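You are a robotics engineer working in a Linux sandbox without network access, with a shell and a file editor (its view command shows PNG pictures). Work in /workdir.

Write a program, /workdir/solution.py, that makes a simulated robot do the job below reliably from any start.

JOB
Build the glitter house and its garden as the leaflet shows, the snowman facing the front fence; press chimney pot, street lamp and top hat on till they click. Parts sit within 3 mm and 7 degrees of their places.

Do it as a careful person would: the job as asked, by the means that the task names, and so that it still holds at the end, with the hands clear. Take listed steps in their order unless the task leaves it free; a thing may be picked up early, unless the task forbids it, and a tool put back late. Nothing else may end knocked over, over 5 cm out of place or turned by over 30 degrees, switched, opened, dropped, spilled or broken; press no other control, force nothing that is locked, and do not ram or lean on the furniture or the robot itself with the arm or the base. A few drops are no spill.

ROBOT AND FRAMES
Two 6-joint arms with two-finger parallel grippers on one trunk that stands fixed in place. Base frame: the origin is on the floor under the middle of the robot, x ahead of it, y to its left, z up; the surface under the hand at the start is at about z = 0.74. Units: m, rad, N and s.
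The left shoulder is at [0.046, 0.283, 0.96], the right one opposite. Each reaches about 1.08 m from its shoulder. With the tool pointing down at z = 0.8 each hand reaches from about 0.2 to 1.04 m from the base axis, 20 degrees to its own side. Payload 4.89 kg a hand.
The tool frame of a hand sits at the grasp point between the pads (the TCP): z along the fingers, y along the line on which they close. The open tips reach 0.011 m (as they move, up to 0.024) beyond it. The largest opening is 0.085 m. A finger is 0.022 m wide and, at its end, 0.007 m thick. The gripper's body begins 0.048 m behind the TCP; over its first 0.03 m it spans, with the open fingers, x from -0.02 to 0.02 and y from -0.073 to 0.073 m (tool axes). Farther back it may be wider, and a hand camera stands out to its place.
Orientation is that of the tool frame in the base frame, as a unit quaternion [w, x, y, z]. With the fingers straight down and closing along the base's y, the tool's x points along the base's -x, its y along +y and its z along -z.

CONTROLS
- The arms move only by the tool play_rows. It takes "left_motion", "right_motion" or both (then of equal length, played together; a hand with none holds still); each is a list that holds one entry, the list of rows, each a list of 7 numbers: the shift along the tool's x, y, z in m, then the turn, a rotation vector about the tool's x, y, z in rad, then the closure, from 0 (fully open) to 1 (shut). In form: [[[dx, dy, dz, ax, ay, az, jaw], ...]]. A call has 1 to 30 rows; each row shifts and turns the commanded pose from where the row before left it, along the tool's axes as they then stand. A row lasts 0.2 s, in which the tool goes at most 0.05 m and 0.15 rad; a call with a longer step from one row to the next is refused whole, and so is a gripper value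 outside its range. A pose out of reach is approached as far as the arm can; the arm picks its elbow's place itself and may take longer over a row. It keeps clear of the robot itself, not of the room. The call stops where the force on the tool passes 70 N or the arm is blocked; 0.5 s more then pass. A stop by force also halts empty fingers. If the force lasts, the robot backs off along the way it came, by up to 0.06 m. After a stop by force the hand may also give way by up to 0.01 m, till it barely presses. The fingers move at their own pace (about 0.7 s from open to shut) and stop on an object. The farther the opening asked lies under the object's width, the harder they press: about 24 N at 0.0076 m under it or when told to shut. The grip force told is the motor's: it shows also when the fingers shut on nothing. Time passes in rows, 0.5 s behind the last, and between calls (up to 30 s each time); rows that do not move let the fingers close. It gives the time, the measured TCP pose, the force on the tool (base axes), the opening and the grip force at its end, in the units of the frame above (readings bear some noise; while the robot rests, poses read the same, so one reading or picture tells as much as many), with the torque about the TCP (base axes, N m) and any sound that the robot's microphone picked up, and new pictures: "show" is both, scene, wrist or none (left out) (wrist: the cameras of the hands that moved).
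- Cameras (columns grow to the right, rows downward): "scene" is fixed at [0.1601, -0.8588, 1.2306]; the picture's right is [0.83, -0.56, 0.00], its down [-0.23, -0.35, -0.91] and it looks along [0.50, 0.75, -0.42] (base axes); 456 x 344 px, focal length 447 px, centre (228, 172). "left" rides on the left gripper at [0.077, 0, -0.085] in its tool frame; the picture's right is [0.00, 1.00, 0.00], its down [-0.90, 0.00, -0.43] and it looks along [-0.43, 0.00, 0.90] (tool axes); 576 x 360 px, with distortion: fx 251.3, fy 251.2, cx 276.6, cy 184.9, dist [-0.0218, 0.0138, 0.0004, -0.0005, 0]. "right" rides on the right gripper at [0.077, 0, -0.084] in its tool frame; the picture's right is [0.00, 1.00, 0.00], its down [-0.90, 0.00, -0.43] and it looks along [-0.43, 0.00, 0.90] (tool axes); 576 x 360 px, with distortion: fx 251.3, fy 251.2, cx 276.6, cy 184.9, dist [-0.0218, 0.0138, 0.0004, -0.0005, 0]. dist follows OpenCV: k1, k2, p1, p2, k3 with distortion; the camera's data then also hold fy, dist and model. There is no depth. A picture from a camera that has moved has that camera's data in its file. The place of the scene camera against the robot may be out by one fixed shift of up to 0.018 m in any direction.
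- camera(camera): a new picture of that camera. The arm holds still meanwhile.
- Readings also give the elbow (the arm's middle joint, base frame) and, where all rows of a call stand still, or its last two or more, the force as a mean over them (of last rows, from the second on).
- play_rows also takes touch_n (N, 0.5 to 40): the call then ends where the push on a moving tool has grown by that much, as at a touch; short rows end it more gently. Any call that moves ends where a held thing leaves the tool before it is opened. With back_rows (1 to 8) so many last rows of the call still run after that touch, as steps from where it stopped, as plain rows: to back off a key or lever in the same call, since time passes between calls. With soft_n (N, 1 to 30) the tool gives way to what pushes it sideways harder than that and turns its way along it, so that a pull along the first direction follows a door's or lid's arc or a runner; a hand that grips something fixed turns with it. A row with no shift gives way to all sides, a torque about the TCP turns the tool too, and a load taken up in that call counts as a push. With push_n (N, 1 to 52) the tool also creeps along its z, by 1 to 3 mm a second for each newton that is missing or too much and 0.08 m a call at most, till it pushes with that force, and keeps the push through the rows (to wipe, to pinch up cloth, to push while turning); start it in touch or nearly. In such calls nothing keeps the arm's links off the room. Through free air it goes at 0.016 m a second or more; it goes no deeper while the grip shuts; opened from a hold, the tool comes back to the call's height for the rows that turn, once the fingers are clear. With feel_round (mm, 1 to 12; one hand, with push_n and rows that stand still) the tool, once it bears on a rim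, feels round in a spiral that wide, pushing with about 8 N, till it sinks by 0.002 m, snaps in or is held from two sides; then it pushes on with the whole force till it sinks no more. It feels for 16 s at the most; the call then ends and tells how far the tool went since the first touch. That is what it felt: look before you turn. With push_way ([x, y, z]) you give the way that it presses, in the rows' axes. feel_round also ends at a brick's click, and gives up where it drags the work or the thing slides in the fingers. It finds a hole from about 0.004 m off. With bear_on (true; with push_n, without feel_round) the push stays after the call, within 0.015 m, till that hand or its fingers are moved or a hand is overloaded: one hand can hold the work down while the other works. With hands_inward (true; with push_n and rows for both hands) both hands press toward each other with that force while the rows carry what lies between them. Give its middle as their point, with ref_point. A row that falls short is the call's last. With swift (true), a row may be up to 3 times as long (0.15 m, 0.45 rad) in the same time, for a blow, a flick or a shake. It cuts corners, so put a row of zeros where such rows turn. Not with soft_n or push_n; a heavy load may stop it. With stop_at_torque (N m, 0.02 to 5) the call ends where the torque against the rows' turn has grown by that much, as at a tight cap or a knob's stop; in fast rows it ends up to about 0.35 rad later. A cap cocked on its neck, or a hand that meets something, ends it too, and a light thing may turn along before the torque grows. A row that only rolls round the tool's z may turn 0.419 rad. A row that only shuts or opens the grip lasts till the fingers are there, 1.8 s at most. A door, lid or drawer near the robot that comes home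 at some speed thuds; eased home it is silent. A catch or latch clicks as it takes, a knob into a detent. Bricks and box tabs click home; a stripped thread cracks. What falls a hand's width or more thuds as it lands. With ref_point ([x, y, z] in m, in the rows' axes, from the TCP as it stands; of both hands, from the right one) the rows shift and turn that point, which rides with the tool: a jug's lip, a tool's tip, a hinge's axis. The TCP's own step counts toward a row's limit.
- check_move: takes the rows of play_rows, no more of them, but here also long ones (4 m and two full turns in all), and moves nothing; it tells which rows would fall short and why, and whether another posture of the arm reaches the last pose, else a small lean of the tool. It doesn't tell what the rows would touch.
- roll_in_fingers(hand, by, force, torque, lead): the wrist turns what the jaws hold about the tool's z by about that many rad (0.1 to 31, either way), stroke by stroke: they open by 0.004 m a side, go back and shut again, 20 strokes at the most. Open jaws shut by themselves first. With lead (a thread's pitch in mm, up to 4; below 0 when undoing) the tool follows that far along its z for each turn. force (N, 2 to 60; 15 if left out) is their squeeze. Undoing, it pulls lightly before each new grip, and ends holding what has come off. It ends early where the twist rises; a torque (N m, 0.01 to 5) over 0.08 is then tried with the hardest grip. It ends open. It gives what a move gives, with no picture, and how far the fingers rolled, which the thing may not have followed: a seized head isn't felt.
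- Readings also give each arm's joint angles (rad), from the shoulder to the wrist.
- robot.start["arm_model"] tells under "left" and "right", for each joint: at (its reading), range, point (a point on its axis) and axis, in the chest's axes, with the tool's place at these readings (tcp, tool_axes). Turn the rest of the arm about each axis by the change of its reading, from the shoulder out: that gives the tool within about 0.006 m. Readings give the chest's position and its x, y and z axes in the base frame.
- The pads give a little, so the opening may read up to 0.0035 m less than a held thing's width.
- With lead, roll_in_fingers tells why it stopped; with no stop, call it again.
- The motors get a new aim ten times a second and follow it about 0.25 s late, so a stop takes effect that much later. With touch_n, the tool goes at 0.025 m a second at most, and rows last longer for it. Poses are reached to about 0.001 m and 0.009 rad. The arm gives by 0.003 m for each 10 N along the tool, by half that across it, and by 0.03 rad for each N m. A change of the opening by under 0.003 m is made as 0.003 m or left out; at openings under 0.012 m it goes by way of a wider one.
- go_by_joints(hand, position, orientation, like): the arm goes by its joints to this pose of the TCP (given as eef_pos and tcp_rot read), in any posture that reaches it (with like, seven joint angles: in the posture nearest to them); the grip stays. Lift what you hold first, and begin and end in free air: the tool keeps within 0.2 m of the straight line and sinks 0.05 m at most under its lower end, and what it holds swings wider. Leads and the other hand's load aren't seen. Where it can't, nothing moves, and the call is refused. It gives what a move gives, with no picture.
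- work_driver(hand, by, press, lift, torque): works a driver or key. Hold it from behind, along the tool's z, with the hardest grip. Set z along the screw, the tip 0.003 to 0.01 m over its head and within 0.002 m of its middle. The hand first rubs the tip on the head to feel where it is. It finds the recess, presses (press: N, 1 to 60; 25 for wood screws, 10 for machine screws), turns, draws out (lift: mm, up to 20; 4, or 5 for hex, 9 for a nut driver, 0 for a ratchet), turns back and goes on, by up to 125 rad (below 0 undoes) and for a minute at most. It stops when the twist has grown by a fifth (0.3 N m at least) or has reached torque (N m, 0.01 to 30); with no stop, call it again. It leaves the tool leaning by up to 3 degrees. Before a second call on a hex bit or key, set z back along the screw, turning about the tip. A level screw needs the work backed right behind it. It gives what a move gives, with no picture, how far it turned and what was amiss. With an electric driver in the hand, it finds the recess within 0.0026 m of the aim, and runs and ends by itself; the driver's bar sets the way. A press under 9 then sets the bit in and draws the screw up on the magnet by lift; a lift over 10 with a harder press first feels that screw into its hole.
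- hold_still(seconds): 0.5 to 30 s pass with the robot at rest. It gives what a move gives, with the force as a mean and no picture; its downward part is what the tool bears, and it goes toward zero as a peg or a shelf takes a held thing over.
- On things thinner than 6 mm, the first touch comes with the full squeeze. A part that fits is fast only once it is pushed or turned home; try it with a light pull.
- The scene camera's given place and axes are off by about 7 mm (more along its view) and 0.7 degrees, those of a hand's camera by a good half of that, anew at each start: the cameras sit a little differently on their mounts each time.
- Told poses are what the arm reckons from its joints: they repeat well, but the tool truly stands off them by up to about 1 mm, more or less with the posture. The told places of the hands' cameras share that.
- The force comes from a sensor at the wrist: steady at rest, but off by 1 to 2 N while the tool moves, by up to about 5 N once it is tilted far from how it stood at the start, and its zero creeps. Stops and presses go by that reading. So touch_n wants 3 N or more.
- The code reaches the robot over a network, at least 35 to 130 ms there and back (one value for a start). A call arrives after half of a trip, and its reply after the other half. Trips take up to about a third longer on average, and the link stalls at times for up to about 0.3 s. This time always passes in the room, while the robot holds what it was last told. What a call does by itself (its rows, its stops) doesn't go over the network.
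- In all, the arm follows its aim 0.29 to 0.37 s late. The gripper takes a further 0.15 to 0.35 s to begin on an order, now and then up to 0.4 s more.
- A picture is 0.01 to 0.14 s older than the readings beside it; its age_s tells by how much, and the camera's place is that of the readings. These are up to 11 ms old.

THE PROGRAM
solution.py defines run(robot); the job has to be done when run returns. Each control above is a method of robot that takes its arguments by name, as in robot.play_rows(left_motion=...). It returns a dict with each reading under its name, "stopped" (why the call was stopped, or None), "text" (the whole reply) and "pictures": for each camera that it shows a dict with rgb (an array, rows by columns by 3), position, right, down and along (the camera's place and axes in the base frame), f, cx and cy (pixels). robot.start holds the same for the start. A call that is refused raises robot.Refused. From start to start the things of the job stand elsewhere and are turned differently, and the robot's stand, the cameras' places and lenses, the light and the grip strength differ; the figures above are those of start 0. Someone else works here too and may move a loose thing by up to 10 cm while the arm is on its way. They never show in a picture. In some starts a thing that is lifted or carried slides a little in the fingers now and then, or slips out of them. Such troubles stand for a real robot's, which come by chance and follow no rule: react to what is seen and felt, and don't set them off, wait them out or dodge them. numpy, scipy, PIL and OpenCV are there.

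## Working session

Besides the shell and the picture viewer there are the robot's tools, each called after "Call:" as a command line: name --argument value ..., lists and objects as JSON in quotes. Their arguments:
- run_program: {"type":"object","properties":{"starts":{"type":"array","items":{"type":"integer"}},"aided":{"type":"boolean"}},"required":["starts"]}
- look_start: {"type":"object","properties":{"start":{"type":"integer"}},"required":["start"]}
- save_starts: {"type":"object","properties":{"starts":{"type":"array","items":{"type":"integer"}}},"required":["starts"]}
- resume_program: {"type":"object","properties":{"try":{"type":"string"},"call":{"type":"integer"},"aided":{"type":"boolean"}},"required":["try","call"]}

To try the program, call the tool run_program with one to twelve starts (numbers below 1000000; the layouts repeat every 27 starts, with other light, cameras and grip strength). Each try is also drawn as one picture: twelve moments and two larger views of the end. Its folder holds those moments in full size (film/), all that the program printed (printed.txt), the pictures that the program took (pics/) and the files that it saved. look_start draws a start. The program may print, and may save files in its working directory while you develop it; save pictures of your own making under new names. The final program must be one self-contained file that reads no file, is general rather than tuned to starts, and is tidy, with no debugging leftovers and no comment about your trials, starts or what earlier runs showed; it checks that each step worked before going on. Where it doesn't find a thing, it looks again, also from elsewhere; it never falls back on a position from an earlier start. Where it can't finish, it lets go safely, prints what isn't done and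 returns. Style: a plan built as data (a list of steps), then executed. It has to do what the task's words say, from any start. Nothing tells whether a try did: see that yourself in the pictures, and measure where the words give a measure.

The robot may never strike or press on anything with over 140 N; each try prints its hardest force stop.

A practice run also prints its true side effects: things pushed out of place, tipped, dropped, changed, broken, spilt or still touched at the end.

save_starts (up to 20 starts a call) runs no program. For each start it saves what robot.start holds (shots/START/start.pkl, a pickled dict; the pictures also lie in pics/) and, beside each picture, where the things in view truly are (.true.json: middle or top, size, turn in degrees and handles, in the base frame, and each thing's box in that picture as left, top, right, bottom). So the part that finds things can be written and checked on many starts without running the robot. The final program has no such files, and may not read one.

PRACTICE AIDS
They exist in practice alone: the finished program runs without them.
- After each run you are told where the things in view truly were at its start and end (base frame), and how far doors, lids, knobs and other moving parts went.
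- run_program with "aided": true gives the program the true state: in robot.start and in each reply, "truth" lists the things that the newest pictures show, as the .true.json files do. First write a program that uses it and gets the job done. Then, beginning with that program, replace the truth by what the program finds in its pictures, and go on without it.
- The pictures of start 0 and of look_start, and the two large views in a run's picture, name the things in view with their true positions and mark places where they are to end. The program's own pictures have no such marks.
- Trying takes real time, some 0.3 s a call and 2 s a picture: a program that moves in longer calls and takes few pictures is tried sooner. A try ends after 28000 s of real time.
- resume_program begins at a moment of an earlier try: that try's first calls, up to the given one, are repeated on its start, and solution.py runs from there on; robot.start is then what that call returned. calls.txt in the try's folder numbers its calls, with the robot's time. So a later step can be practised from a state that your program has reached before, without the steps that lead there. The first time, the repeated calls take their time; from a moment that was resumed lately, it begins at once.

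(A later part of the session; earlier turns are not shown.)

```bash
cd /workdir; cat src/70_build.py
```

```text
# ---------------------------------------------------------------------------- keeping track

# Views as (sideways shift, yaw, tilt), for the right hand; the left takes their mirror images.
CALIBRATION = ((0, -65, -10), (0, 0, -15), (0, 0, 22), (0, 85, 5))
SURVEY = ((0.04, -140, 15), (0.08, -12, 15), (-0.08, 12, 15), (-0.04, 140, 15))
INSPECTION = ((0, -130, 20), (-0.05, -70, 25), (0, 0, 25), (0.05, 70, 25), (0, 130, 20))
ZONES = (-0.28, 0.0, 0.28)
ASIDES = (0, 0, -45, -20, 15)
SURE, LIKELY, DOUBTFUL = 0.45, 0.3, 0.15


class Bench:
    """Knows where the parts are, by looking with whichever hand is at work."""

    def __init__(self, robot):
        self.hands = {side: Hand(robot, side) for side in ("left", "right")}
        self.hand = self.hands["left"]
        self.where, self.done, self.mislaid, self.refuted = {}, set(), set(), []

    def parts(self, *without):
        return [Body(SHAPES[STEPS[name].kind], frame) for name, frame in self.where.items()
                if name not in without]

    def sights(self, views, without=None):
        bodies = FIXTURES + self.parts(without)
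        return [Sight(view, bodies) for view in views]

    def haze(self):
        """The level up to which a part may stand that has not been found."""
        return max((2 * MIDDLES[step.kind][2] for step in PLAN if step.name not in self.where), default=-1)

    def use(self, side):
        if side != self.hand.side:
            self.hand.travel(self.hand.parking(), Relief(self.parts(), self.haze()))
            self.hand = self.hands[side]

    def look(self, tools):
        """A picture from each of the tool poses that can be reached, or from above it where
        there is no room."""
        hand, relief, views = self.hand, Relief(self.parts(), self.haze()), []
        for tool in tools:
            tool = raised(tool, relief.lift([tool], hand_skin(whole_mm(hand.gap))))
            with contextlib.suppress(Trouble):
                if hand.reaches(tool):
                    hand.travel(tool, relief)
                    views.append(hand.view())
        return views

    def look_over(self, y, views, distance, spin=0):
        mirror = -self.hand.sign
        return self.look([viewing(np.array([-0.01, y + mirror * shift, 0]), mirror * (yaw + spin) * DEG,
                                  tilt * DEG, distance) for shift, yaw, tilt in views])

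    def find_plate(self):
        """Parks both hands, finds the plate and has each hand take its bearings from it."""
        for hand in self.hands.values():
            hand.move(raised(hand.aim, max(0, hand.parking()[2, 3] - hand.aim[2, 3])))
            hand.move(hand.parking())
        for x, y in ((0.58, 0), (0.5, -0.2), (0.5, 0.2), (0.66, 0)):
            around = pose([x, y, TABLE_HEIGHT - TABLE * MM])
            self.hand.move(viewing(around[:3, 3], 0, 5 * DEG, 0.42))
            score, kit = match_plate(self.hand.view(), around, 0.36, np.arange(-30, 31, 3) * DEG)
            if score > 0.5:
                break
        else:
            raise Trouble("the base plate is nowhere to be seen")
        for hand in self.hands.values():
            hand.work_in(kit)
        for side in self.hands:
            self.use(side)
            self.take_bearings()
            self.take_stock(ZONES[0 if side == "right" else 2])

    def sight_plate(self, spin, doubt):
        """Pictures of the plate, its pose in them, and the share of its rims that bear this out."""
        views = self.look_over(0, CALIBRATION, 0.23, spin)
        if not views:
            return views, pose(), 0
        matches = [match_plate(view, pose(), 0.2, np.arange(-6, 7, 2) * DEG) for view in views]
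        kit = max([(0.5, pose()), *matches], key=lambda match: match[0])[1]
        vacant = Relief(self.parts()).depth(RIM_POINTS, 1) < 3 * MM
        bare = [vacant & sight.free(sight.view.project(RIM_POINTS), sight.distance(RIM_POINTS))
                for sight in self.sights(views)]
        return views, *calibrate(views, kit, bare, doubt)

    def take_bearings(self):
        for spin in (0, 20, -20):
            views, kit, share = self.sight_plate(spin, doubt=1)
            if share > 0.8:
                self.hand.camera.white = plate_white(views, kit)
                return self.hand.work_in(kit)
            self.hand.camera.error = np.zeros(6)
        raise Trouble(f"the {self.hand.side} camera cannot make out the plate's slots")

    def check_bearings(self):
        """Has both hands follow the plate if it has been pushed aside."""
        _, kit, share = self.sight_plate(0, doubt=0)
        if share > 0.75 and abs(carry(kit, RIM_POINTS) - RIM_POINTS)[:, :2].max() > 1.5 * MM:
            for hand in self.hands.values():
                hand.work_in(raised(kit, -kit[2, 3]))

    def goal(self, step):
        place = pose(np.array(step.place) * MM, yawed(step.yaw * DEG))
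        return pose(carry(self.where[step.on], place[:3, 3])) if step.on else place

    def seats(self, step):
        """The slots, holes and pegs that the part may be sitting in or on."""
        return rack_slots(step.kind) + ([self.goal(step)] if step.on in {None, *self.where} else [])

    def loose_steps(self):
        """This hand's remaining steps, those with the most telling parts first."""
        steps = [step for step in PLAN if step.side == self.hand.side and step.name not in self.done]
        return sorted(steps, key=lambda step: list(KINDS).index(step.kind))

    def contradicts(self, views, name):
        """Whether the pictures show the part's place without the part. Edge on, a flat part
        shows too little to tell."""
        kind, frame, steps = STEPS[name].kind, self.where[name], np.linspace(-3, 3, 5) * MM
        if kind in PANELS:
            views = [view for view in views if abs(unit((view.eye - frame)[:3, 3]) @ frame[:3, 0]) > 0.2]
        shifts = np.array([(x, y, 0) for x in steps for y in steps])
        score, share = likeness(self.sights(views, name), kind, frame, shifts,
                                only="pale" if kind == "fence" else None)
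        return share.mean() > 0.5 and score.max() < 0.22

    def lost_steps(self):
        return [step for step in self.loose_steps() if step.name not in self.where.keys() | self.mislaid]

    def take_stock(self, near, aside=0):
        """Checks that the loose parts are still where they were, and searches for any others,
        first near a y and with the views turned aside by some degrees. A weak match is taken only
        if no better one turns up. A part that is found nowhere is mislaid till its turn comes."""
        known = [step.name for step in self.loose_steps() if step.name in self.where]
        if known:
            middle = np.mean([self.where[name][1, 3] for name in known])
            views = self.look_over(middle, [(0, 0, 10)], 0.36)
            for name in known:
                if self.contradicts(views, name):
                    near = self.where.pop(name)[1, 3]
        zones, weak = sorted(ZONES, key=lambda y: abs(y - near)), []
        for y, spin in (np.clip(near, -0.3, 0.3), 0), (zones[0], 30), (zones[1], 0), (zones[2], 0):
            if self.lost_steps():
                views = self.look_over(y, SURVEY, 0.33 - spin / 1000, spin + aside)
                weak += self.survey(views, ((-0.148, 0.27 if aside else 0.16), (y - 0.28, y + 0.26)))
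        for kind, found in sorted(weak, key=lambda match: -match[1].score):
            for step in [step for step in self.lost_steps() if step.kind == kind][:1]:
                self.where[step.name] = found.frame
        self.mislaid |= {step.name for step in self.lost_steps()}
        self.refuted.clear()

    def survey(self, views, stretch):
        """Searches the pictures for the lost parts, and has a close look where in doubt.
        Yields the matches that stay weak."""
        for _ in range(3):
            scores = [(step, self.search(views, step, stretch)) for step in self.lost_steps()]
            doubtful = [step for step, score in scores if score > DOUBTFUL and not self.sure(step, score)]
            for step in doubtful:
                if (score := self.look_closely(step)) and not self.sure(step, score):
                    yield step.kind, Found(score, self.where[step.name])
                    self.refute(step)
            if not doubtful:
                return

    def sure(self, step, score):
        return score > (LIKELY if racked(step.kind, self.where[step.name]) else SURE)

    def refute(self, step):
        """Forgets the part's place, and leaves that place out of the next search."""
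        self.refuted.append((step.kind, middle_of(step.kind, self.where.pop(step.name))))

    def likeliest(self, step, found):
        """The best of the matches that have the part resting somewhere, clear of the others."""
        kind, relief = step.kind, Relief(self.parts(step.name))

        def plausible(frame):
            known_empty = any(np.linalg.norm(middle_of(kind, frame) - place) < 25 * MM
                              for other, place in self.refuted if other == kind)
            return relief.bears(kind, frame) and not (known_empty or overlaps(kind, frame, relief.parts))

        return best_of(one for one in found if one.score > 0 and plausible(one.frame))

    def search(self, views, step, stretch):
        """Notes the likeliest place of the part in the pictures, and returns how likely it is."""
        sights, kind = self.sights(views), step.kind
        best = self.likeliest(step, (in_slot(sights, kind, seat) for seat in self.seats(step)))
        if best.score < (DOUBTFUL if kind == "fence" else SURE) or kind not in PANELS:
            spots = colour_spots(sights, kind, *stretch, 5)
            best = self.likeliest(step, [best, *recognise(sights, kind, spots)])
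        if best.score > DOUBTFUL:
            self.where[step.name] = best.frame
        return best.score

    def refit(self, sights, step, found):
        """Finds a snowman's nose and a wall's tab, and takes a flat part to stand in a slot where
        it is near one."""
        kind = step.kind
        if kind == "snowman":
            return faced(sights, found.frame)
        if kind == "side wall":
            found = righted(sights, found)
        if kind not in PANELS or tilt_of(found.frame) > 30 * DEG:
            return found
        slotted = best_of(in_slot(sights, kind, seat) for seat in self.seats(step)
                          if displacement(kind, seat, found.frame) < 12 * MM)
        return slotted if slotted.score > 0.75 * found.score else found

    def look_closely(self, step, expected=False):
        """Notes the part's pose from two close views. Returns how well they match it, or 0 if it
        is not about where it was.

        Unless it is expected in just that pose, all other ways of lying there are tried as well.
        """
        kind = step.kind
        for _ in range(3):
            guess = self.where[step.name]
            views = self.look(viewpoints(self.hand, kind, guess, self.parts(step.name), self.haze()))
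            if not views:
                break
            sights = self.sights(views, step.name)
            found = self.likeliest(step, [settled(sights, kind, guess)])
            if found.score < SURE or not (expected or racked(kind, guess)):
                x, y, _ = centre = carry(guess, key_centre(kind))
                spots = colour_spots(sights, kind, (x - 0.05, x + 0.05), (y - 0.05, y + 0.05), 1)
                spots += [centre] * all(math.dist(spot[:2], (x, y)) > 12 * MM for spot in spots)
                found = self.likeliest(step, [found, *recognise(sights, kind, spots)])
            if found.score:
                found = self.refit(sights, step, found)
            if found.score < (DOUBTFUL + 0.05 if expected else LIKELY):
                break
            self.where[step.name] = afloat(kind, found.frame)
            if displacement(kind, found.frame, guess) < 15 * MM:
                return found.score
        self.refute(step)
        return 0


# ---------------------------------------------------------------------------- building

TRIES = 14
HOVER = 30


class Builder(Bench):
    """Carries out the steps."""

    def __init__(self, robot):
        super().__init__(robot)
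        self.clicked = set()

    def seated(self, step, frame, leeway=1.0):
        goal, turns = self.goal(step), KINDS[step.kind].turns
        miss = displacement(step.kind, frame, goal)
        twist = wrapped(turns * (heading(frame) - heading(goal))) / max(turns, 1)
        tilt = 20 if step.fit.clicks else 4 * leeway if step.kind in PANELS else 6
        return miss < step.fit.slack * MM and abs(twist) < 3.2 * DEG * leeway and tilt_of(frame) < tilt * DEG

    def carry_out(self, step):
        """Works at the step till the part is seen in its place."""
        self.use(step.side)
        just_put, detours, troubles = False, 0, 0
        for attempt in range(TRIES):
            try:
                if attempt % 4 == 3:
                    self.check_bearings()
                if troubles and step.on and not just_put:
                    self.redo(STEPS[step.on])
                if not just_put:
                    self.mislaid.discard(step.name)
                    self.take_stock(self.hand.now[1, 3], ASIDES[troubles % len(ASIDES)])
                if step.name not in self.where or not self.look_closely(step, just_put):
                    raise Trouble("it is not where it was last seen")
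                if not self.seated(step, self.where[step.name]):
                    just_put = self.advance(step, 1.5 * detours, 0.15 * troubles)
                    detours += not just_put
                elif step.fit.clicks and step.name not in self.clicked:
                    self.press_home(step)
                else:
                    return self.done.add(step.name)
            except Trouble as trouble:
                print(f"{step.name}: {trouble}")
                self.let_go()
                just_put, troubles = False, troubles + 1
                if troubles % 3 == 0 and step.name in self.where:
                    self.refute(step)
        raise Trouble(f"the {step.name} would not go into its place")

    def redo(self, step):
        """Looks at a finished step's part again, and puts it right if need be."""
        self.done.discard(step.name)
        self.carry_out(step)

    def advance(self, step, reluctance, whim):
        """Takes the part to its place if it can, and says so. Else it takes it to a stopover, or
        makes room round it."""
        place = Stop(0, self.goal(step), step.fit, step.aside)
        here = middle_of(step.kind, self.where[step.name])
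        stops = [place, *self.stopovers(step, here, reluctance)]
        if reached := self.bring(step, stops, whim):
            return reached is place

        def distance(other):
            return math.dist(middle_of(other.kind, self.where[other.name]), here)

        def cleared_away(other):
            return (other.name in self.where and self.look_closely(other)
                    and self.bring(other, self.stopovers(other, here, 0), whim))

        loose = [STEPS[name] for name in self.where.keys() - self.done - {step.name}]
        near = sorted((other for other in loose if distance(other) < 0.11), key=distance)
        in_the_way = (other for other in near if self.route(step, stops, whim, other.name)[1])
        if any(map(cleared_away, in_the_way)) or self.nudge(step, whim) or any(map(cleared_away, near)):
            return False
        raise Trouble("there is no room to take it")

    def nudge(self, step, whim):
        """Pushes a part that the fingers cannot get round toward free ground, if there is a way."""
        hand, frame, luck = self.hand, self.where[step.name], np.random.default_rng()
        options = pushes(hand, step.kind, frame, Relief(self.parts(step.name)))
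        for _, first, way in sorted(options, key=lambda option: option[0] + whim * luck.random()):
            if hand.confirms(first):
                hand.travel(raised(first, 30 * MM), Relief(self.parts()), opening=0)
                if not hand.feel_to(first, 4 * MM):
                    hand.feel_to(shifted(first, way), 4 * MM)
                    hand.move(shifted(hand.aim, -3 * MM * unit(way)))
                return True
        return False

    def stopovers(self, step, away_from, reluctance):
        """Free places to put the part down in, with a guess at the cost of going on from there."""
        kind, others = step.kind, self.parts(step.name)
        if kind in PANELS:
            stops = [Stop(1.5, slot, SLOT) for slot in rack_slots(kind)]
            stops += [Stop(3, frame, REST) for frame in ledge_poses(kind)]
        else:
            attitudes = [(1.5, np.eye(3)), (7, self.where[step.name][:3, :3])]
            attitudes += [(3.5, yawed(yaw * DEG) @ pitched(KINDS[kind].tilts[1] * DEG))
                          for yaw in range(0, 360, 60)]
            stops = [Stop(cost, laid(kind, spot, axes), REST)
                     for spot in Relief(others).free_spots(3) for cost, axes in attitudes]
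        return sorted((stop._replace(cost=stop.cost + reluctance) for stop in stops
                       if clearance(carry(stop.frame, part_skin(kind)), others, 0.01) > 5 * MM
                       and math.dist(middle_of(kind, stop.frame), away_from) > 0.05
                       and displacement(kind, stop.frame, self.where[step.name]) > 0.05),
                      key=lambda stop: stop.cost)

    def route(self, step, stops, whim, *without):
        """The part's stand, the stop that costs least in all, if any, and the move to it."""
        riders = [name for name in self.done if STEPS[name].on == step.name]
        frame, others = self.where[step.name], Relief(self.parts(step.name, *riders, *without))
        for skews in ((0,), (20, -20, 35, -35))[:1 + (abs(frame[2, 2]) < 0.5)]:
            source = Stand(self.hand, step.kind, frame, others, PICK_MARGINS, skews)
            stop, move = best_route(source, stops, whim)
            if stop:
                break
        return source, stop, move

    def bring(self, step, stops, whim):
        """Takes the part to the best of the stops, and returns that stop, if any."""
        source, stop, move = self.route(step, stops, whim)
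        if stop:
            held = self.pick(step, move, source.relief)
            origin = move.take.tool @ move.held
            del self.where[step.name]
            self.refuted.clear()
            try:
                there = raised(move.leave.tool @ move.held, -stop.fit.spare * MM)
                self.put(step, held, stop._replace(frame=there), move.leave)
            except Trouble:
                if self.hand.holding:
                    back = Stop(0, origin, SLOT if racked(step.kind, origin) else REST)
                    self.put(step, held, back, move.take)
                raise
        return stop

    def pick(self, step, move, relief):
        """Grips the part. Returns its pose in the tool frame."""
        hand, take, frame = self.hand, move.take.tool, self.where[step.name]
        top = carry(frame, CORNERS[step.kind])[:, 2].max()
        rise = top + 15 * MM - carry(take, hand_skin(whole_mm(move.take.opening)))[:, 2].min()
        hand.travel(raised(take, rise), relief, opening=move.take.opening)
        if self.contradicts([hand.view()], step.name):
            raise Trouble("it has been moved")
        if hand.feel_to(take, 4 * MM) and hand.now[2, 3] > take[2, 3] + 3 * MM:
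            raise Trouble("the fingers met something on their way down")
        if depth := felt_depth(step.kind, frame):
            hand.reach_down(move.width)
            take = raised(take, -depth)
        hand.open_to(move.width - KINDS[step.kind].squeeze * MM)
        miss, width = inverse(hand.now) @ take, hand.gap
        try:
            if not hand.pinches() or abs(width - move.width) > 3 * MM:
                raise Trouble(f"the fingers closed to {whole_mm(width)} mm")
            hand.holding = True
            hand.lift_off()
        except Trouble:
            hand.open_to(move.take.opening)
            raise
        return pose(miss[:3, 3] * [1, 0, 1], turn(turn_vector(miss[:3, :3]) * [0, 1, 0])) @ move.held

    def put(self, step, held, stop, berth):
        """Carries the held part to the stop, fits it there and lets go."""
        hand = self.hand
        over = shifted(stop.frame, np.array([*stop.aside, stop.fit.depth + HOVER]) * MM)
        hand.travel(over @ inverse(held), Relief(self.parts()), carry(held, part_skin(step.kind)))
        holds = [held, *self.regauged(step.kind, held)]
        hand.clicked = False
        self.enter(holds[-1:] if stop.fit is REST else holds, stop)
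        if stop.fit.clicks:
            for force in (8, 13, 18):
                if not hand.clicked:
                    hand.push(force)
            if hand.clicked:
                self.clicked.add(step.name)
        self.where[step.name] = stop.frame
        hand.open_to(berth.opening)

    def regauged(self, kind, held):
        """Yields another pose of the held part in the tool frame if the camera suggests that it has
        shifted sideways or turned. How far it has slid down is left for the touch to tell."""
        if kind in PANELS and not by_edges(kind, held):
            return
        hand, believed = self.hand, self.hand.now @ held
        seen = seen_in_hand(self.sights([hand.view()])[0], kind, believed)
        shift = middle_of(kind, seen.frame) - middle_of(kind, believed)
        lean = angle_between(seen.frame[:3, 2], believed[:3, 2])
        if seen.score > SURE and (np.linalg.norm(shift[:2]) > 2.2 * MM or lean > 4 * DEG):
            yield inverse(hand.now) @ raised(seen.frame, -shift[2])

    def enter(self, holds, stop):
        """Lowers the held part till it is in its slot or over its peg, trying each of the ways in
        which it may lie in the hand.

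        It is in when it stands well under the rim. The rim counts as high as the highest touch,
        since a part that has slid down in the fingers meets everything early.
        """
        hand, fit = self.hand, stop.fit
        aims = [stop.frame @ pose([x * MM, y * MM, 0], yawed(spin * DEG)) @ inverse(held)
                for x, y, spin in fit.probes for held in holds]
        rim, start, turns, misses = fit.depth, fit.depth + HOVER, list(range(len(aims))), {}

        def height(aim):
            return (hand.now - aim)[2, 3] / MM

        if any(stop.aside):
            beside = shifted(aims[0], np.array([*stop.aside, 0]) * MM)
            if hand.feel_to(raised(beside, (fit.depth + 4) * MM)):
                rim = height(beside)
            start = rim + 4
            hand.move(raised(beside, start * MM), step=3 * MM)
        while turns:
            aim = aims[number := turns.pop(0)]
            hand.move(raised(aim, start * MM), step=3 * MM)
            hand.feel_to(raised(aim, -12 * MM))
            rim = max(rim, height(aim))
            if fit.feels and height(aim) > max(1.5, rim - 7):
                hand.push(8)
            if fit.feels and height(aim) > rim - 4.5:
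                hand.push(10, feel_round=3)
            if fit is REST or height(aim) <= rim - 4.5:
                return
            turns[:0] = [earlier for earlier in misses if misses[earlier] <= rim - 4.5]
            misses = {n: at for n, at in {**misses, number: height(aim)}.items() if at > rim - 4.5}
            start = rim + (4 if rim > fit.depth + 12 else fit.depth + 3)
            hand.move(raised(hand.aim, (start - height(aim)) * MM), step=4 * MM)
        raise Trouble("it found no way in")

    def press_home(self, step):
        """Presses on the part's top with the shut fingers till it clicks."""
        hand, relief = self.hand, Relief(self.parts(step.name))
        top = carry(self.where[step.name], 2 * MIDDLES[step.kind])
        tools = np.array([pose(top, tool_axes(yaw * DEG)) @ pose([0, 3 * MM, -tip_reach(0)])
                          for yaw in range(0, 360, 30)])
        berth = best_berth(hand, (relief, relief), tools, 0, (0,))
        if berth.tool is None:
            raise Trouble("there is no room to press it")
        hand.travel(raised(berth.tool, 15 * MM), Relief(self.parts()), opening=0)
        hand.clicked = False
        hand.feel_to(raised(berth.tool, -6 * MM))
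        for force in (15, 25, 35, 45, 52):
            if not hand.clicked:
                hand.push(force)
        if not hand.clicked and hand.now[2, 3] > berth.tool[2, 3] + 3 * MM:
            raise Trouble("it does not go home")
        self.clicked.add(step.name)

    def let_go(self):
        """Sets down whatever the hand still holds, right where it is."""
        hand = self.hand
        with contextlib.suppress(Trouble):
            if hand.holding:
                hand.feel_to(raised(hand.aim, -0.3), 3 * MM)
                hand.open_to(hand.gap + 10 * MM)

    def disturbed(self):
        """The steps whose parts, from the roof on, no longer look as if they were in their places.
        What went before is in the roof's shadow and held by it."""
        self.use("right")
        views = self.look_over(0, INSPECTION, 0.27)
        for step in PLAN[PLAN.index(STEPS["roof"]):]:
            sights, frame = self.sights(views, step.name), self.where[step.name]
            found = self.refit(sights, step, settled(sights, step.kind, frame))
            if found.score < DOUBTFUL or not self.seated(step, found.frame, leeway=1.8):
                yield step

    def finish(self):
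        """Lets go and takes the hand out of the way."""
        self.let_go()
        self.hand.travel(self.hand.parking(), Relief(self.parts()))


def run(robot):
    builder = Builder(robot)
    try:
        builder.find_plate()
        for step in PLAN:
            builder.carry_out(step)
        for step in list(builder.disturbed()):
            builder.redo(step)
    except (Trouble, robot.Refused) as trouble:
        print(f"Stopped: {trouble}")
    with contextlib.suppress(Trouble, robot.Refused):
        builder.finish()
    missing = [step.name for step in PLAN if step.name not in builder.done]
    print("Not done: " + ", ".join(missing) if missing else "The house and its garden are built.")
```

```bash
cd /workdir; cat src/00_head.py src/50_hand.py src/65_steps.py
```

```text
"""Builds the glitter house and its garden, step by step as the leaflet shows.

Lengths are in metres, apart from the tables that describe the kit and the hand, which are in
millimetres. A pose is a 4 x 4 matrix. The kit frame lies in the middle of the base plate's top,
with x toward the back of the garden and z up. Once a hand has seen the plate, it works in that frame.
"""
import contextlib
import functools
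import itertools
import math
from collections import namedtuple

import cv2
import numpy as np
from scipy.ndimage import map_coordinates
from scipy.optimize import least_squares
from scipy.spatial import ConvexHull
from scipy.spatial.transform import Rotation

MM = 0.001
DEG = math.pi / 180
UP = np.array([0.0, 0.0, 1.0])
DOWN = np.diag([-1.0, 1.0, -1.0])


class Trouble(Exception):
    """Something did not work as planned; the step may be tried again."""


# ---------------------------------------------------------------------------- geometry

def unit(v):
    v = np.asarray(v, float)
    return v / np.maximum(np.linalg.norm(v, axis=-1, keepdims=True), 1e-12)


def turn(vector):
    return cv2.Rodrigues(np.asarray(vector, float))[0]


def turn_vector(matrix):
    return Rotation.from_matrix(matrix).as_rotvec()


def yawed(angle):
    return turn([0, 0, angle])


def pitched(angle):
    return turn([0, angle, 0])


def pose(place=(0, 0, 0), axes=np.eye(3)):
    result = np.eye(4)
    result[:3, :3], result[:3, 3] = axes, place
    return result


def inverse(p):
    return pose(-p[:3, :3].T @ p[:3, 3], p[:3, :3].T)


def carry(p, points):
    return np.asarray(points, float) @ p[:3, :3].T + p[:3, 3]


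def carry_all(poses, points):
    poses = np.asarray(poses)
    return points @ poses[:, :3, :3].transpose(0, 2, 1) + poses[:, None, :3, 3]


def shifted(p, by):
    return pose(p[:3, 3] + by, p[:3, :3])


def raised(p, by):
    return shifted(p, UP * by)


def nudged(p, change):
    """The pose shifted and turned by six numbers in its own axes."""
    return p @ pose(change[:3], turn(change[3:6]))


def spun_about(p, point, vector):
    """The pose turned about a point by a rotation vector."""
    spin = turn(vector)
    return pose(point - spin @ point, spin) @ p


def heading(p):
    return math.atan2(p[1, 0], p[0, 0])


def wrapped(angle):
    return (angle + math.pi) % (2 * math.pi) - math.pi


def angle_between(a, b):
    return math.acos(np.clip(unit(a) @ unit(b), -1, 1))


def apart(a, b):
    """The distance and the angle between two poses."""
    change = inverse(a) @ b
    return np.linalg.norm(change[:3, 3]), math.acos(np.clip((np.trace(change) - 2) / 2, -1, 1))


def swing(a, b):
    """The rotation vector of the shortest turn that brings direction a to b."""
    return unit(np.cross(a, b)) * angle_between(a, b)


# ---------------------------------------------------------------------------- the arms

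LENS = np.array([0.077, 0, -0.085])
LENS_ALONG = unit([-0.43, 0, 0.903])
LENS_DOWN = unit([-0.903, 0, -0.43])


def tool_axes(yaw, tilt=0.0):
    """The tool turned about the vertical, its fingers tilted away from its camera's side."""
    return yawed(yaw) @ pitched(-tilt) @ DOWN


def viewing(target, yaw, tilt, distance, height=-0.25):
    """The tool pose from which the camera sees the target at this height in its picture."""
    axes = tool_axes(yaw, tilt)
    return pose(target - axes @ (LENS + unit(LENS_ALONG + height * LENS_DOWN) * distance), axes)


class Arm:
    """The kinematics of one arm."""

    def __init__(self, start, side, base):
        model = start["arm_model"][side]
        chest = base @ pose(start["chest position"], np.array(start["chest axes"]).T)
        self.used = [i for i, axis in enumerate(model["axis"]) if any(axis)]
        self.home = np.array(model["at"])[self.used]
        self.limits = np.array(model["range"])[self.used]
        self.points = carry(chest, np.array(model["point"])[self.used])
        self.axes = unit(np.array(model["axis"])[self.used] @ chest[:3, :3].T)
        self.tool = chest @ pose(model["tcp"], np.array(model["tool_axes"]).T)

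    def forward(self, joints):
        """The tool's pose, and each joint's place and axis."""
        moved, points, axes = np.eye(4), [], []
        for point, axis, angle in zip(self.points, self.axes, joints - self.home):
            points.append(carry(moved, point))
            axes.append(moved[:3, :3] @ axis)
            moved = moved @ spun_about(pose(), point, axis * angle)
        return moved @ self.tool, np.array(points), np.array(axes)

    def bearing(self, place):
        """The direction of the arm's plane when the tool is at this place."""
        reach = place[:2] - self.points[0, :2]
        offset = (self.tool[:3, 3] - self.points[0]) @ self.axes[1]
        sideways = np.clip(offset / np.linalg.norm(reach), -1, 1)
        return math.atan2(reach[1], reach[0]) - math.asin(sideways)

    def angles(self, tool):
        """The tool's lean (two numbers) and its roll, counted as the wrist can reach it."""
        lean = swing(-UP, tool[:3, 2])
        roll = heading(turn(-lean) @ tool[:3, :3] @ DOWN)
        bearing = self.bearing(tool[:3, 3] - tool[:3, 2] * 0.24)
        return np.array([lean[0], lean[1], bearing + wrapped(roll - bearing)])

    def between(self, a, b, step, turn_step=0.12):
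        """Poses after a up to b, along a straight line and without wrapping the wrist."""
        first, change = self.angles(a), self.angles(b) - self.angles(a)
        way = b[:3, 3] - a[:3, 3]
        count = max(1, math.ceil(np.linalg.norm(way) / step),
                    math.ceil((np.linalg.norm(change[:2]) + abs(change[2])) / turn_step))
        poses = []
        for share in np.arange(1, count + 1) / count:
            lean_x, lean_y, roll = first + change * share
            poses.append(pose(a[:3, 3] + way * share, turn([lean_x, lean_y, 0]) @ tool_axes(roll)))
        return poses

    def solve(self, tool):
        """Whether the arm reaches the tool pose with ease."""
        joints = self.home.copy()
        stages = self.between(self.tool, tool, 0.2, 0.6)
        for goal in stages + [tool] * 4:
            now, points, axes = self.forward(joints)
            miss = np.r_[goal[:3, 3] - now[:3, 3], turn_vector(goal[:3, :3] @ now[:3, :3].T)]
            rates = np.c_[np.cross(axes, now[:3, 3] - points), axes].T
            change = np.linalg.solve(rates.T @ rates + 1e-4 * np.eye(6), rates.T @ miss)
            joints += change / max(1.0, abs(change).max())
        inside = np.all((joints > self.limits[:, 0] + 0.12) & (joints < self.limits[:, 1] - 0.12))
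        return bool(inside and abs(miss).max() < 2 * MM and abs(math.sin(joints[4])) > 0.35)


class Hand:
    """Moves one hand and keeps its latest readings."""

    def __init__(self, robot, side):
        self.robot, self.side, self.camera = robot, side, Camera()
        self.sign = 1 if side == "left" else -1
        self.base = pose()
        self.arm = Arm(robot.start, side, self.base)
        self.jaw, self.holding, self.clicked = 0.0, False, False
        self.reach, self.barred = {}, []
        self.read(robot.start)
        self.aim = self.now

    def work_in(self, frame):
        """From now on all poses are given in this frame."""
        self.base, self.aim, self.now = (inverse(frame) @ p for p in (self.base, self.aim, self.now))
        self.arm, self.reach = Arm(self.robot.start, self.side, self.base), {}

    def parking(self):
        return self.base @ pose([0.38, 0.55 * self.sign, 1.1], DOWN)

    def read(self, reply):
        w, x, y, z = reply[self.side + "_tcp_rot"]
        axes = Rotation.from_quat([x, y, z, w]).as_matrix()
        self.now = self.base @ pose(reply[self.side + "_eef_pos"], axes)
        self.gap = reply[self.side + "_finger_gap"]
        self.force = np.array(reply[self.side + "_ft_force"])
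        self.clicked |= any(sound in str(reply.get("heard")) for sound in ("snap", "click"))

    def view(self):
        picture = self.robot.camera(camera=self.side)["pictures"][self.side]
        return View(picture, self.camera, self.base, self.now, self.gap)

    def motion(self, poses):
        """The rows that take the commanded pose through the poses."""
        steps = [inverse(a) @ b for a, b in zip([self.aim, *poses], poses)]
        rows = [[float(v) for v in (*s[:3, 3], *turn_vector(s[:3, :3]), self.jaw)] for s in steps]
        return {self.side + "_motion": [rows]}

    def strain(self, tool):
        """A small cost for a wrist that is rolled far round."""
        return 0.04 * (1 + unit(tool[:2, 1]) @ [0, -1])

    def reaches(self, tool):
        key = (*np.rint(tool[:3, 3] / 0.04), *np.rint(tool[:3, :3] * 30).ravel())
        if key not in self.reach:
            self.reach[key] = self.arm.solve(tool)
        near = (apart(tool, barred) for barred in self.barred)
        return self.reach[key] and not any(way < 0.05 and angle < 0.35 for way, angle in near)

    def confirms(self, tool):
        """Asks the robot whether the arm keeps clear of its body there, with some room to spare."""
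        spare = shifted(tool, 15 * MM * unit((self.base - tool)[:3, 3]))
        poses = [*self.arm.between(self.aim, raised(spare, 0.08), 0.25, 0.6), spare]
        if "fall short" in self.robot.check_move(**self.motion(poses))["text"]:
            self.barred.append(tool)
            return False
        return True

    def play(self, poses, **options):
        """Takes the commanded pose through the poses, a row each. Returns why it stopped."""
        for first in range(0, len(poses), 30):
            batch = poses[first:first + 30]
            reply = self.robot.play_rows(**self.motion(batch), **options)
            self.read(reply)
            self.track_aim(batch, reply["stopped"], options)
            if self.holding and (reply["stopped"] or not self.pinches()):
                self.check_hold()
            if reply["stopped"]:
                return reply["stopped"]
        return None

    def pinches(self):
        """Whether something keeps the fingers from closing as far as they were told."""
        return self.gap > (1 - self.jaw) * FULL_GAP + 1.4 * MM

    def check_hold(self):
        """Makes sure that the part is still held, if only by a narrower place than before."""
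        for tighter in (0, 5 * MM):
            self.jaw = min(1.0, self.jaw + tighter / FULL_GAP)
            self.read(self.robot.play_rows(**self.motion([self.aim] * 3)))
            if self.pinches():
                return
        self.holding = False
        raise Trouble(f"the part left the {self.side} hand")

    def track_aim(self, batch, stopped, options):
        """Keeps the idea of the commanded pose in step with where the tool turns out to be."""
        way = -UP if "push_n" in options else unit(batch[-1][:3, 3] - self.aim[:3, 3])
        self.aim = batch[-1]
        if stopped or "push_n" in options:
            self.aim = shifted(self.aim, way * ((self.now - self.aim)[:3, 3] @ way))
        miss = (self.now - self.aim)[:3, 3]
        twist = turn_vector(self.now[:3, :3] @ self.aim[:3, :3].T)
        reset = "soft_n" in options or "measured" in (stopped or "")
        if reset or np.linalg.norm(miss) > 2.5 * MM or np.linalg.norm(twist) > 1.5 * DEG:
            self.aim = self.now
        elif way.any() and not options:
            self.aim = pose(self.aim[:3, 3] + 0.25 * miss, turn(0.15 * twist) @ self.aim[:3, :3])

    def move(self, goal, step=0.04):
        """Goes to the goal in a straight line through free air."""
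        for slack in (2 * MM, 2 * MM, 3.5 * MM):
            stopped = self.play(self.arm.between(self.aim, goal, step))
            if stopped:
                raise Trouble(f"the {self.side} hand was stopped: {stopped}")
            if abs(self.now - goal)[:3, 3].max() < slack and abs(self.now - goal).max() < 15 * slack:
                return
        self.barred.append(goal)
        raise Trouble(f"the {self.side} hand cannot reach its goal")

    def feel_to(self, goal, step=2 * MM, **options):
        """Goes toward the goal till it touches something. Returns whether it did."""
        return bool(self.play(self.arm.between(self.aim, goal, step), touch_n=4, **options))

    def reach_down(self, width):
        """Sinks till the fingertips will just clear the floor once they have closed to the width."""
        start = self.aim
        growth = (tip_reach(width) - tip_reach(self.gap)) * -start[2, 2] + 0.5 * MM
        if self.feel_to(raised(start, -growth - 3.5 * MM), MM):
            self.move(raised(self.aim, growth))
        else:
            self.move(raised(start, -3 * MM))

    def lift_off(self):
        """Lifts the held part clear, giving way where it sticks in a slot."""
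        top = self.now[2, 3] + 12 * MM
        for give in ({}, {"soft_n": 1.5}, {"soft_n": 1.5}):
            if give:
                self.play([self.aim] * 6, **give)
            if not self.feel_to(raised(self.aim, top - self.aim[2, 3]), **give):
                return
        raise Trouble("it is stuck")

    def push(self, force, **options):
        """Presses straight down for a moment."""
        way = [float(v) for v in -UP @ self.aim[:3, :3]]
        self.play([self.aim] * 5, push_n=force, push_way=way, **options)

    def open_to(self, gap):
        self.holding = False
        self.jaw = float(np.clip(1 - gap / FULL_GAP, 0, 1))
        self.play([self.aim])

    def travel(self, goal, relief, load=np.zeros((0, 3)), opening=None):
        """Goes to the goal: straight up as far as needed, across, and straight down."""
        gaps = {whole_mm(self.gap), whole_mm(self.gap if opening is None else opening)}
        sagging = load - 10 * MM * UP @ goal[:3, :3]
        skin = np.vstack([load, sagging, *map(hand_skin, gaps)])
        ends = [raised(p, relief.lift([p], skin)) for p in (self.aim, goal)]
        extra = relief.lift(self.arm.between(*ends, 0.012), skin)
        first, last = (raised(p, extra) for p in ends)
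        pace = 0.03 if self.holding else 0.04
        if first[2, 3] > self.aim[2, 3] + 2 * MM:
            self.move(first, step=0.012)
        if opening is not None:
            self.open_to(opening)
        if last[2, 3] > goal[2, 3] + 2 * MM:
            self.move(last, pace)
            self.move(goal, step=0.012)
        else:
            self.move(goal, pace)


# ---------------------------------------------------------------------------- the leaflet's steps

# How a part goes into its place: how deep (mm), its own shifts (mm) and turns (degrees) at which to try
# for the way in, whether to feel round for it, whether it clicks, and how far (mm) from its place
# it may then be seen. A part that is only laid down may be let go with some height (mm) to spare.
Fit = namedtuple("Fit", "depth probes feels clicks slack spare", defaults=(0,))
ROUND_ABOUT = sorted(((1.7 * (i + j / 2), 1.47 * j, 0) for i in range(-3, 4) for j in range(-3, 4)),
                     key=lambda p: (round(math.hypot(p[0] / 1.5, p[1]), 1), math.atan2(*p[:2])))
SLOT = Fit(9, ((0, 0, 0), (1.5, 1.5, 0), (-1.5, -1.5, 0)), True, False, 4.5)
PEG = Fit(8, tuple(ROUND_ABOUT[:19]), False, True, 4.5)
TO_AND_FRO = ((0, 0, 0), *((side * x, 0, spin) for x, spin in (
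    (0.9, 0), (1.8, 0), (0.5, 0.9), (0.5, -0.9), (1.4, 0.9), (1.4, -0.9), (2.8, 0)) for side in (1, -1)))
RIDGE = Fit(8, TO_AND_FRO, False, False, 3)
REST = Fit(4, ((0, 0, 0),), False, False, 0, 2.5)

# The part's foot goes to place (mm) and yaw (degrees) on the plate, or on another part. It comes
# down aside of that (mm) where it has to get past something.
Step = namedtuple("Step", "name kind side fit place yaw on aside", defaults=(0, None, (0, 0)))
PLAN = [
    Step("tea light", "tea light", "right", SLOT, (40, 30, -9)),
    Step("right wall", "side wall", "left", SLOT, (40, -4.5, -9), yaw=90),
    Step("left wall", "side wall", "left", SLOT, (40, 64.5, -9), yaw=90),
    Step("door gable", "door gable", "left", SLOT, (10, 30, -9), aside=(-4, 0)),
    Step("back gable", "back gable", "left", SLOT, (70, 30, -9), aside=(4, 0)),
    Step("roof", "roof", "right", RIDGE, (40, 30, 40.8)),
    Step("chimney pot", "chimney pot", "right", PEG, (0, 0, 70), on="roof"),
    Step("tall tree", "tall tree", "right", SLOT, (64, -50, -9)),
    Step("back tree", "small tree", "right", SLOT, (64, -110, -9)),
    Step("left tree", "small tree", "right", SLOT, (-4, 96, -9), aside=(-3, 5)),
    Step("street lamp", "street lamp", "right", PEG, (*LAMP_PEG, 0)),
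    Step("snowman", "snowman", "right", SLOT, (-4, -76, -9)),
    Step("top hat", "top hat", "right", PEG, (0, 0, 51), on="snowman"),
    Step("gate", "gate", "left", SLOT, (-64, 30, -9)),
    Step("right fence", "fence", "left", SLOT, (-64, -83, -9)),
    Step("middle fence", "fence", "left", SLOT, (-64, -24, -9)),
    Step("left fence", "fence", "left", SLOT, (-64, 84, -9)),
    Step("side fence", "fence", "left", SLOT, (-28, -127, -9), yaw=90),
]
STEPS = {step.name: step for step in PLAN}
```

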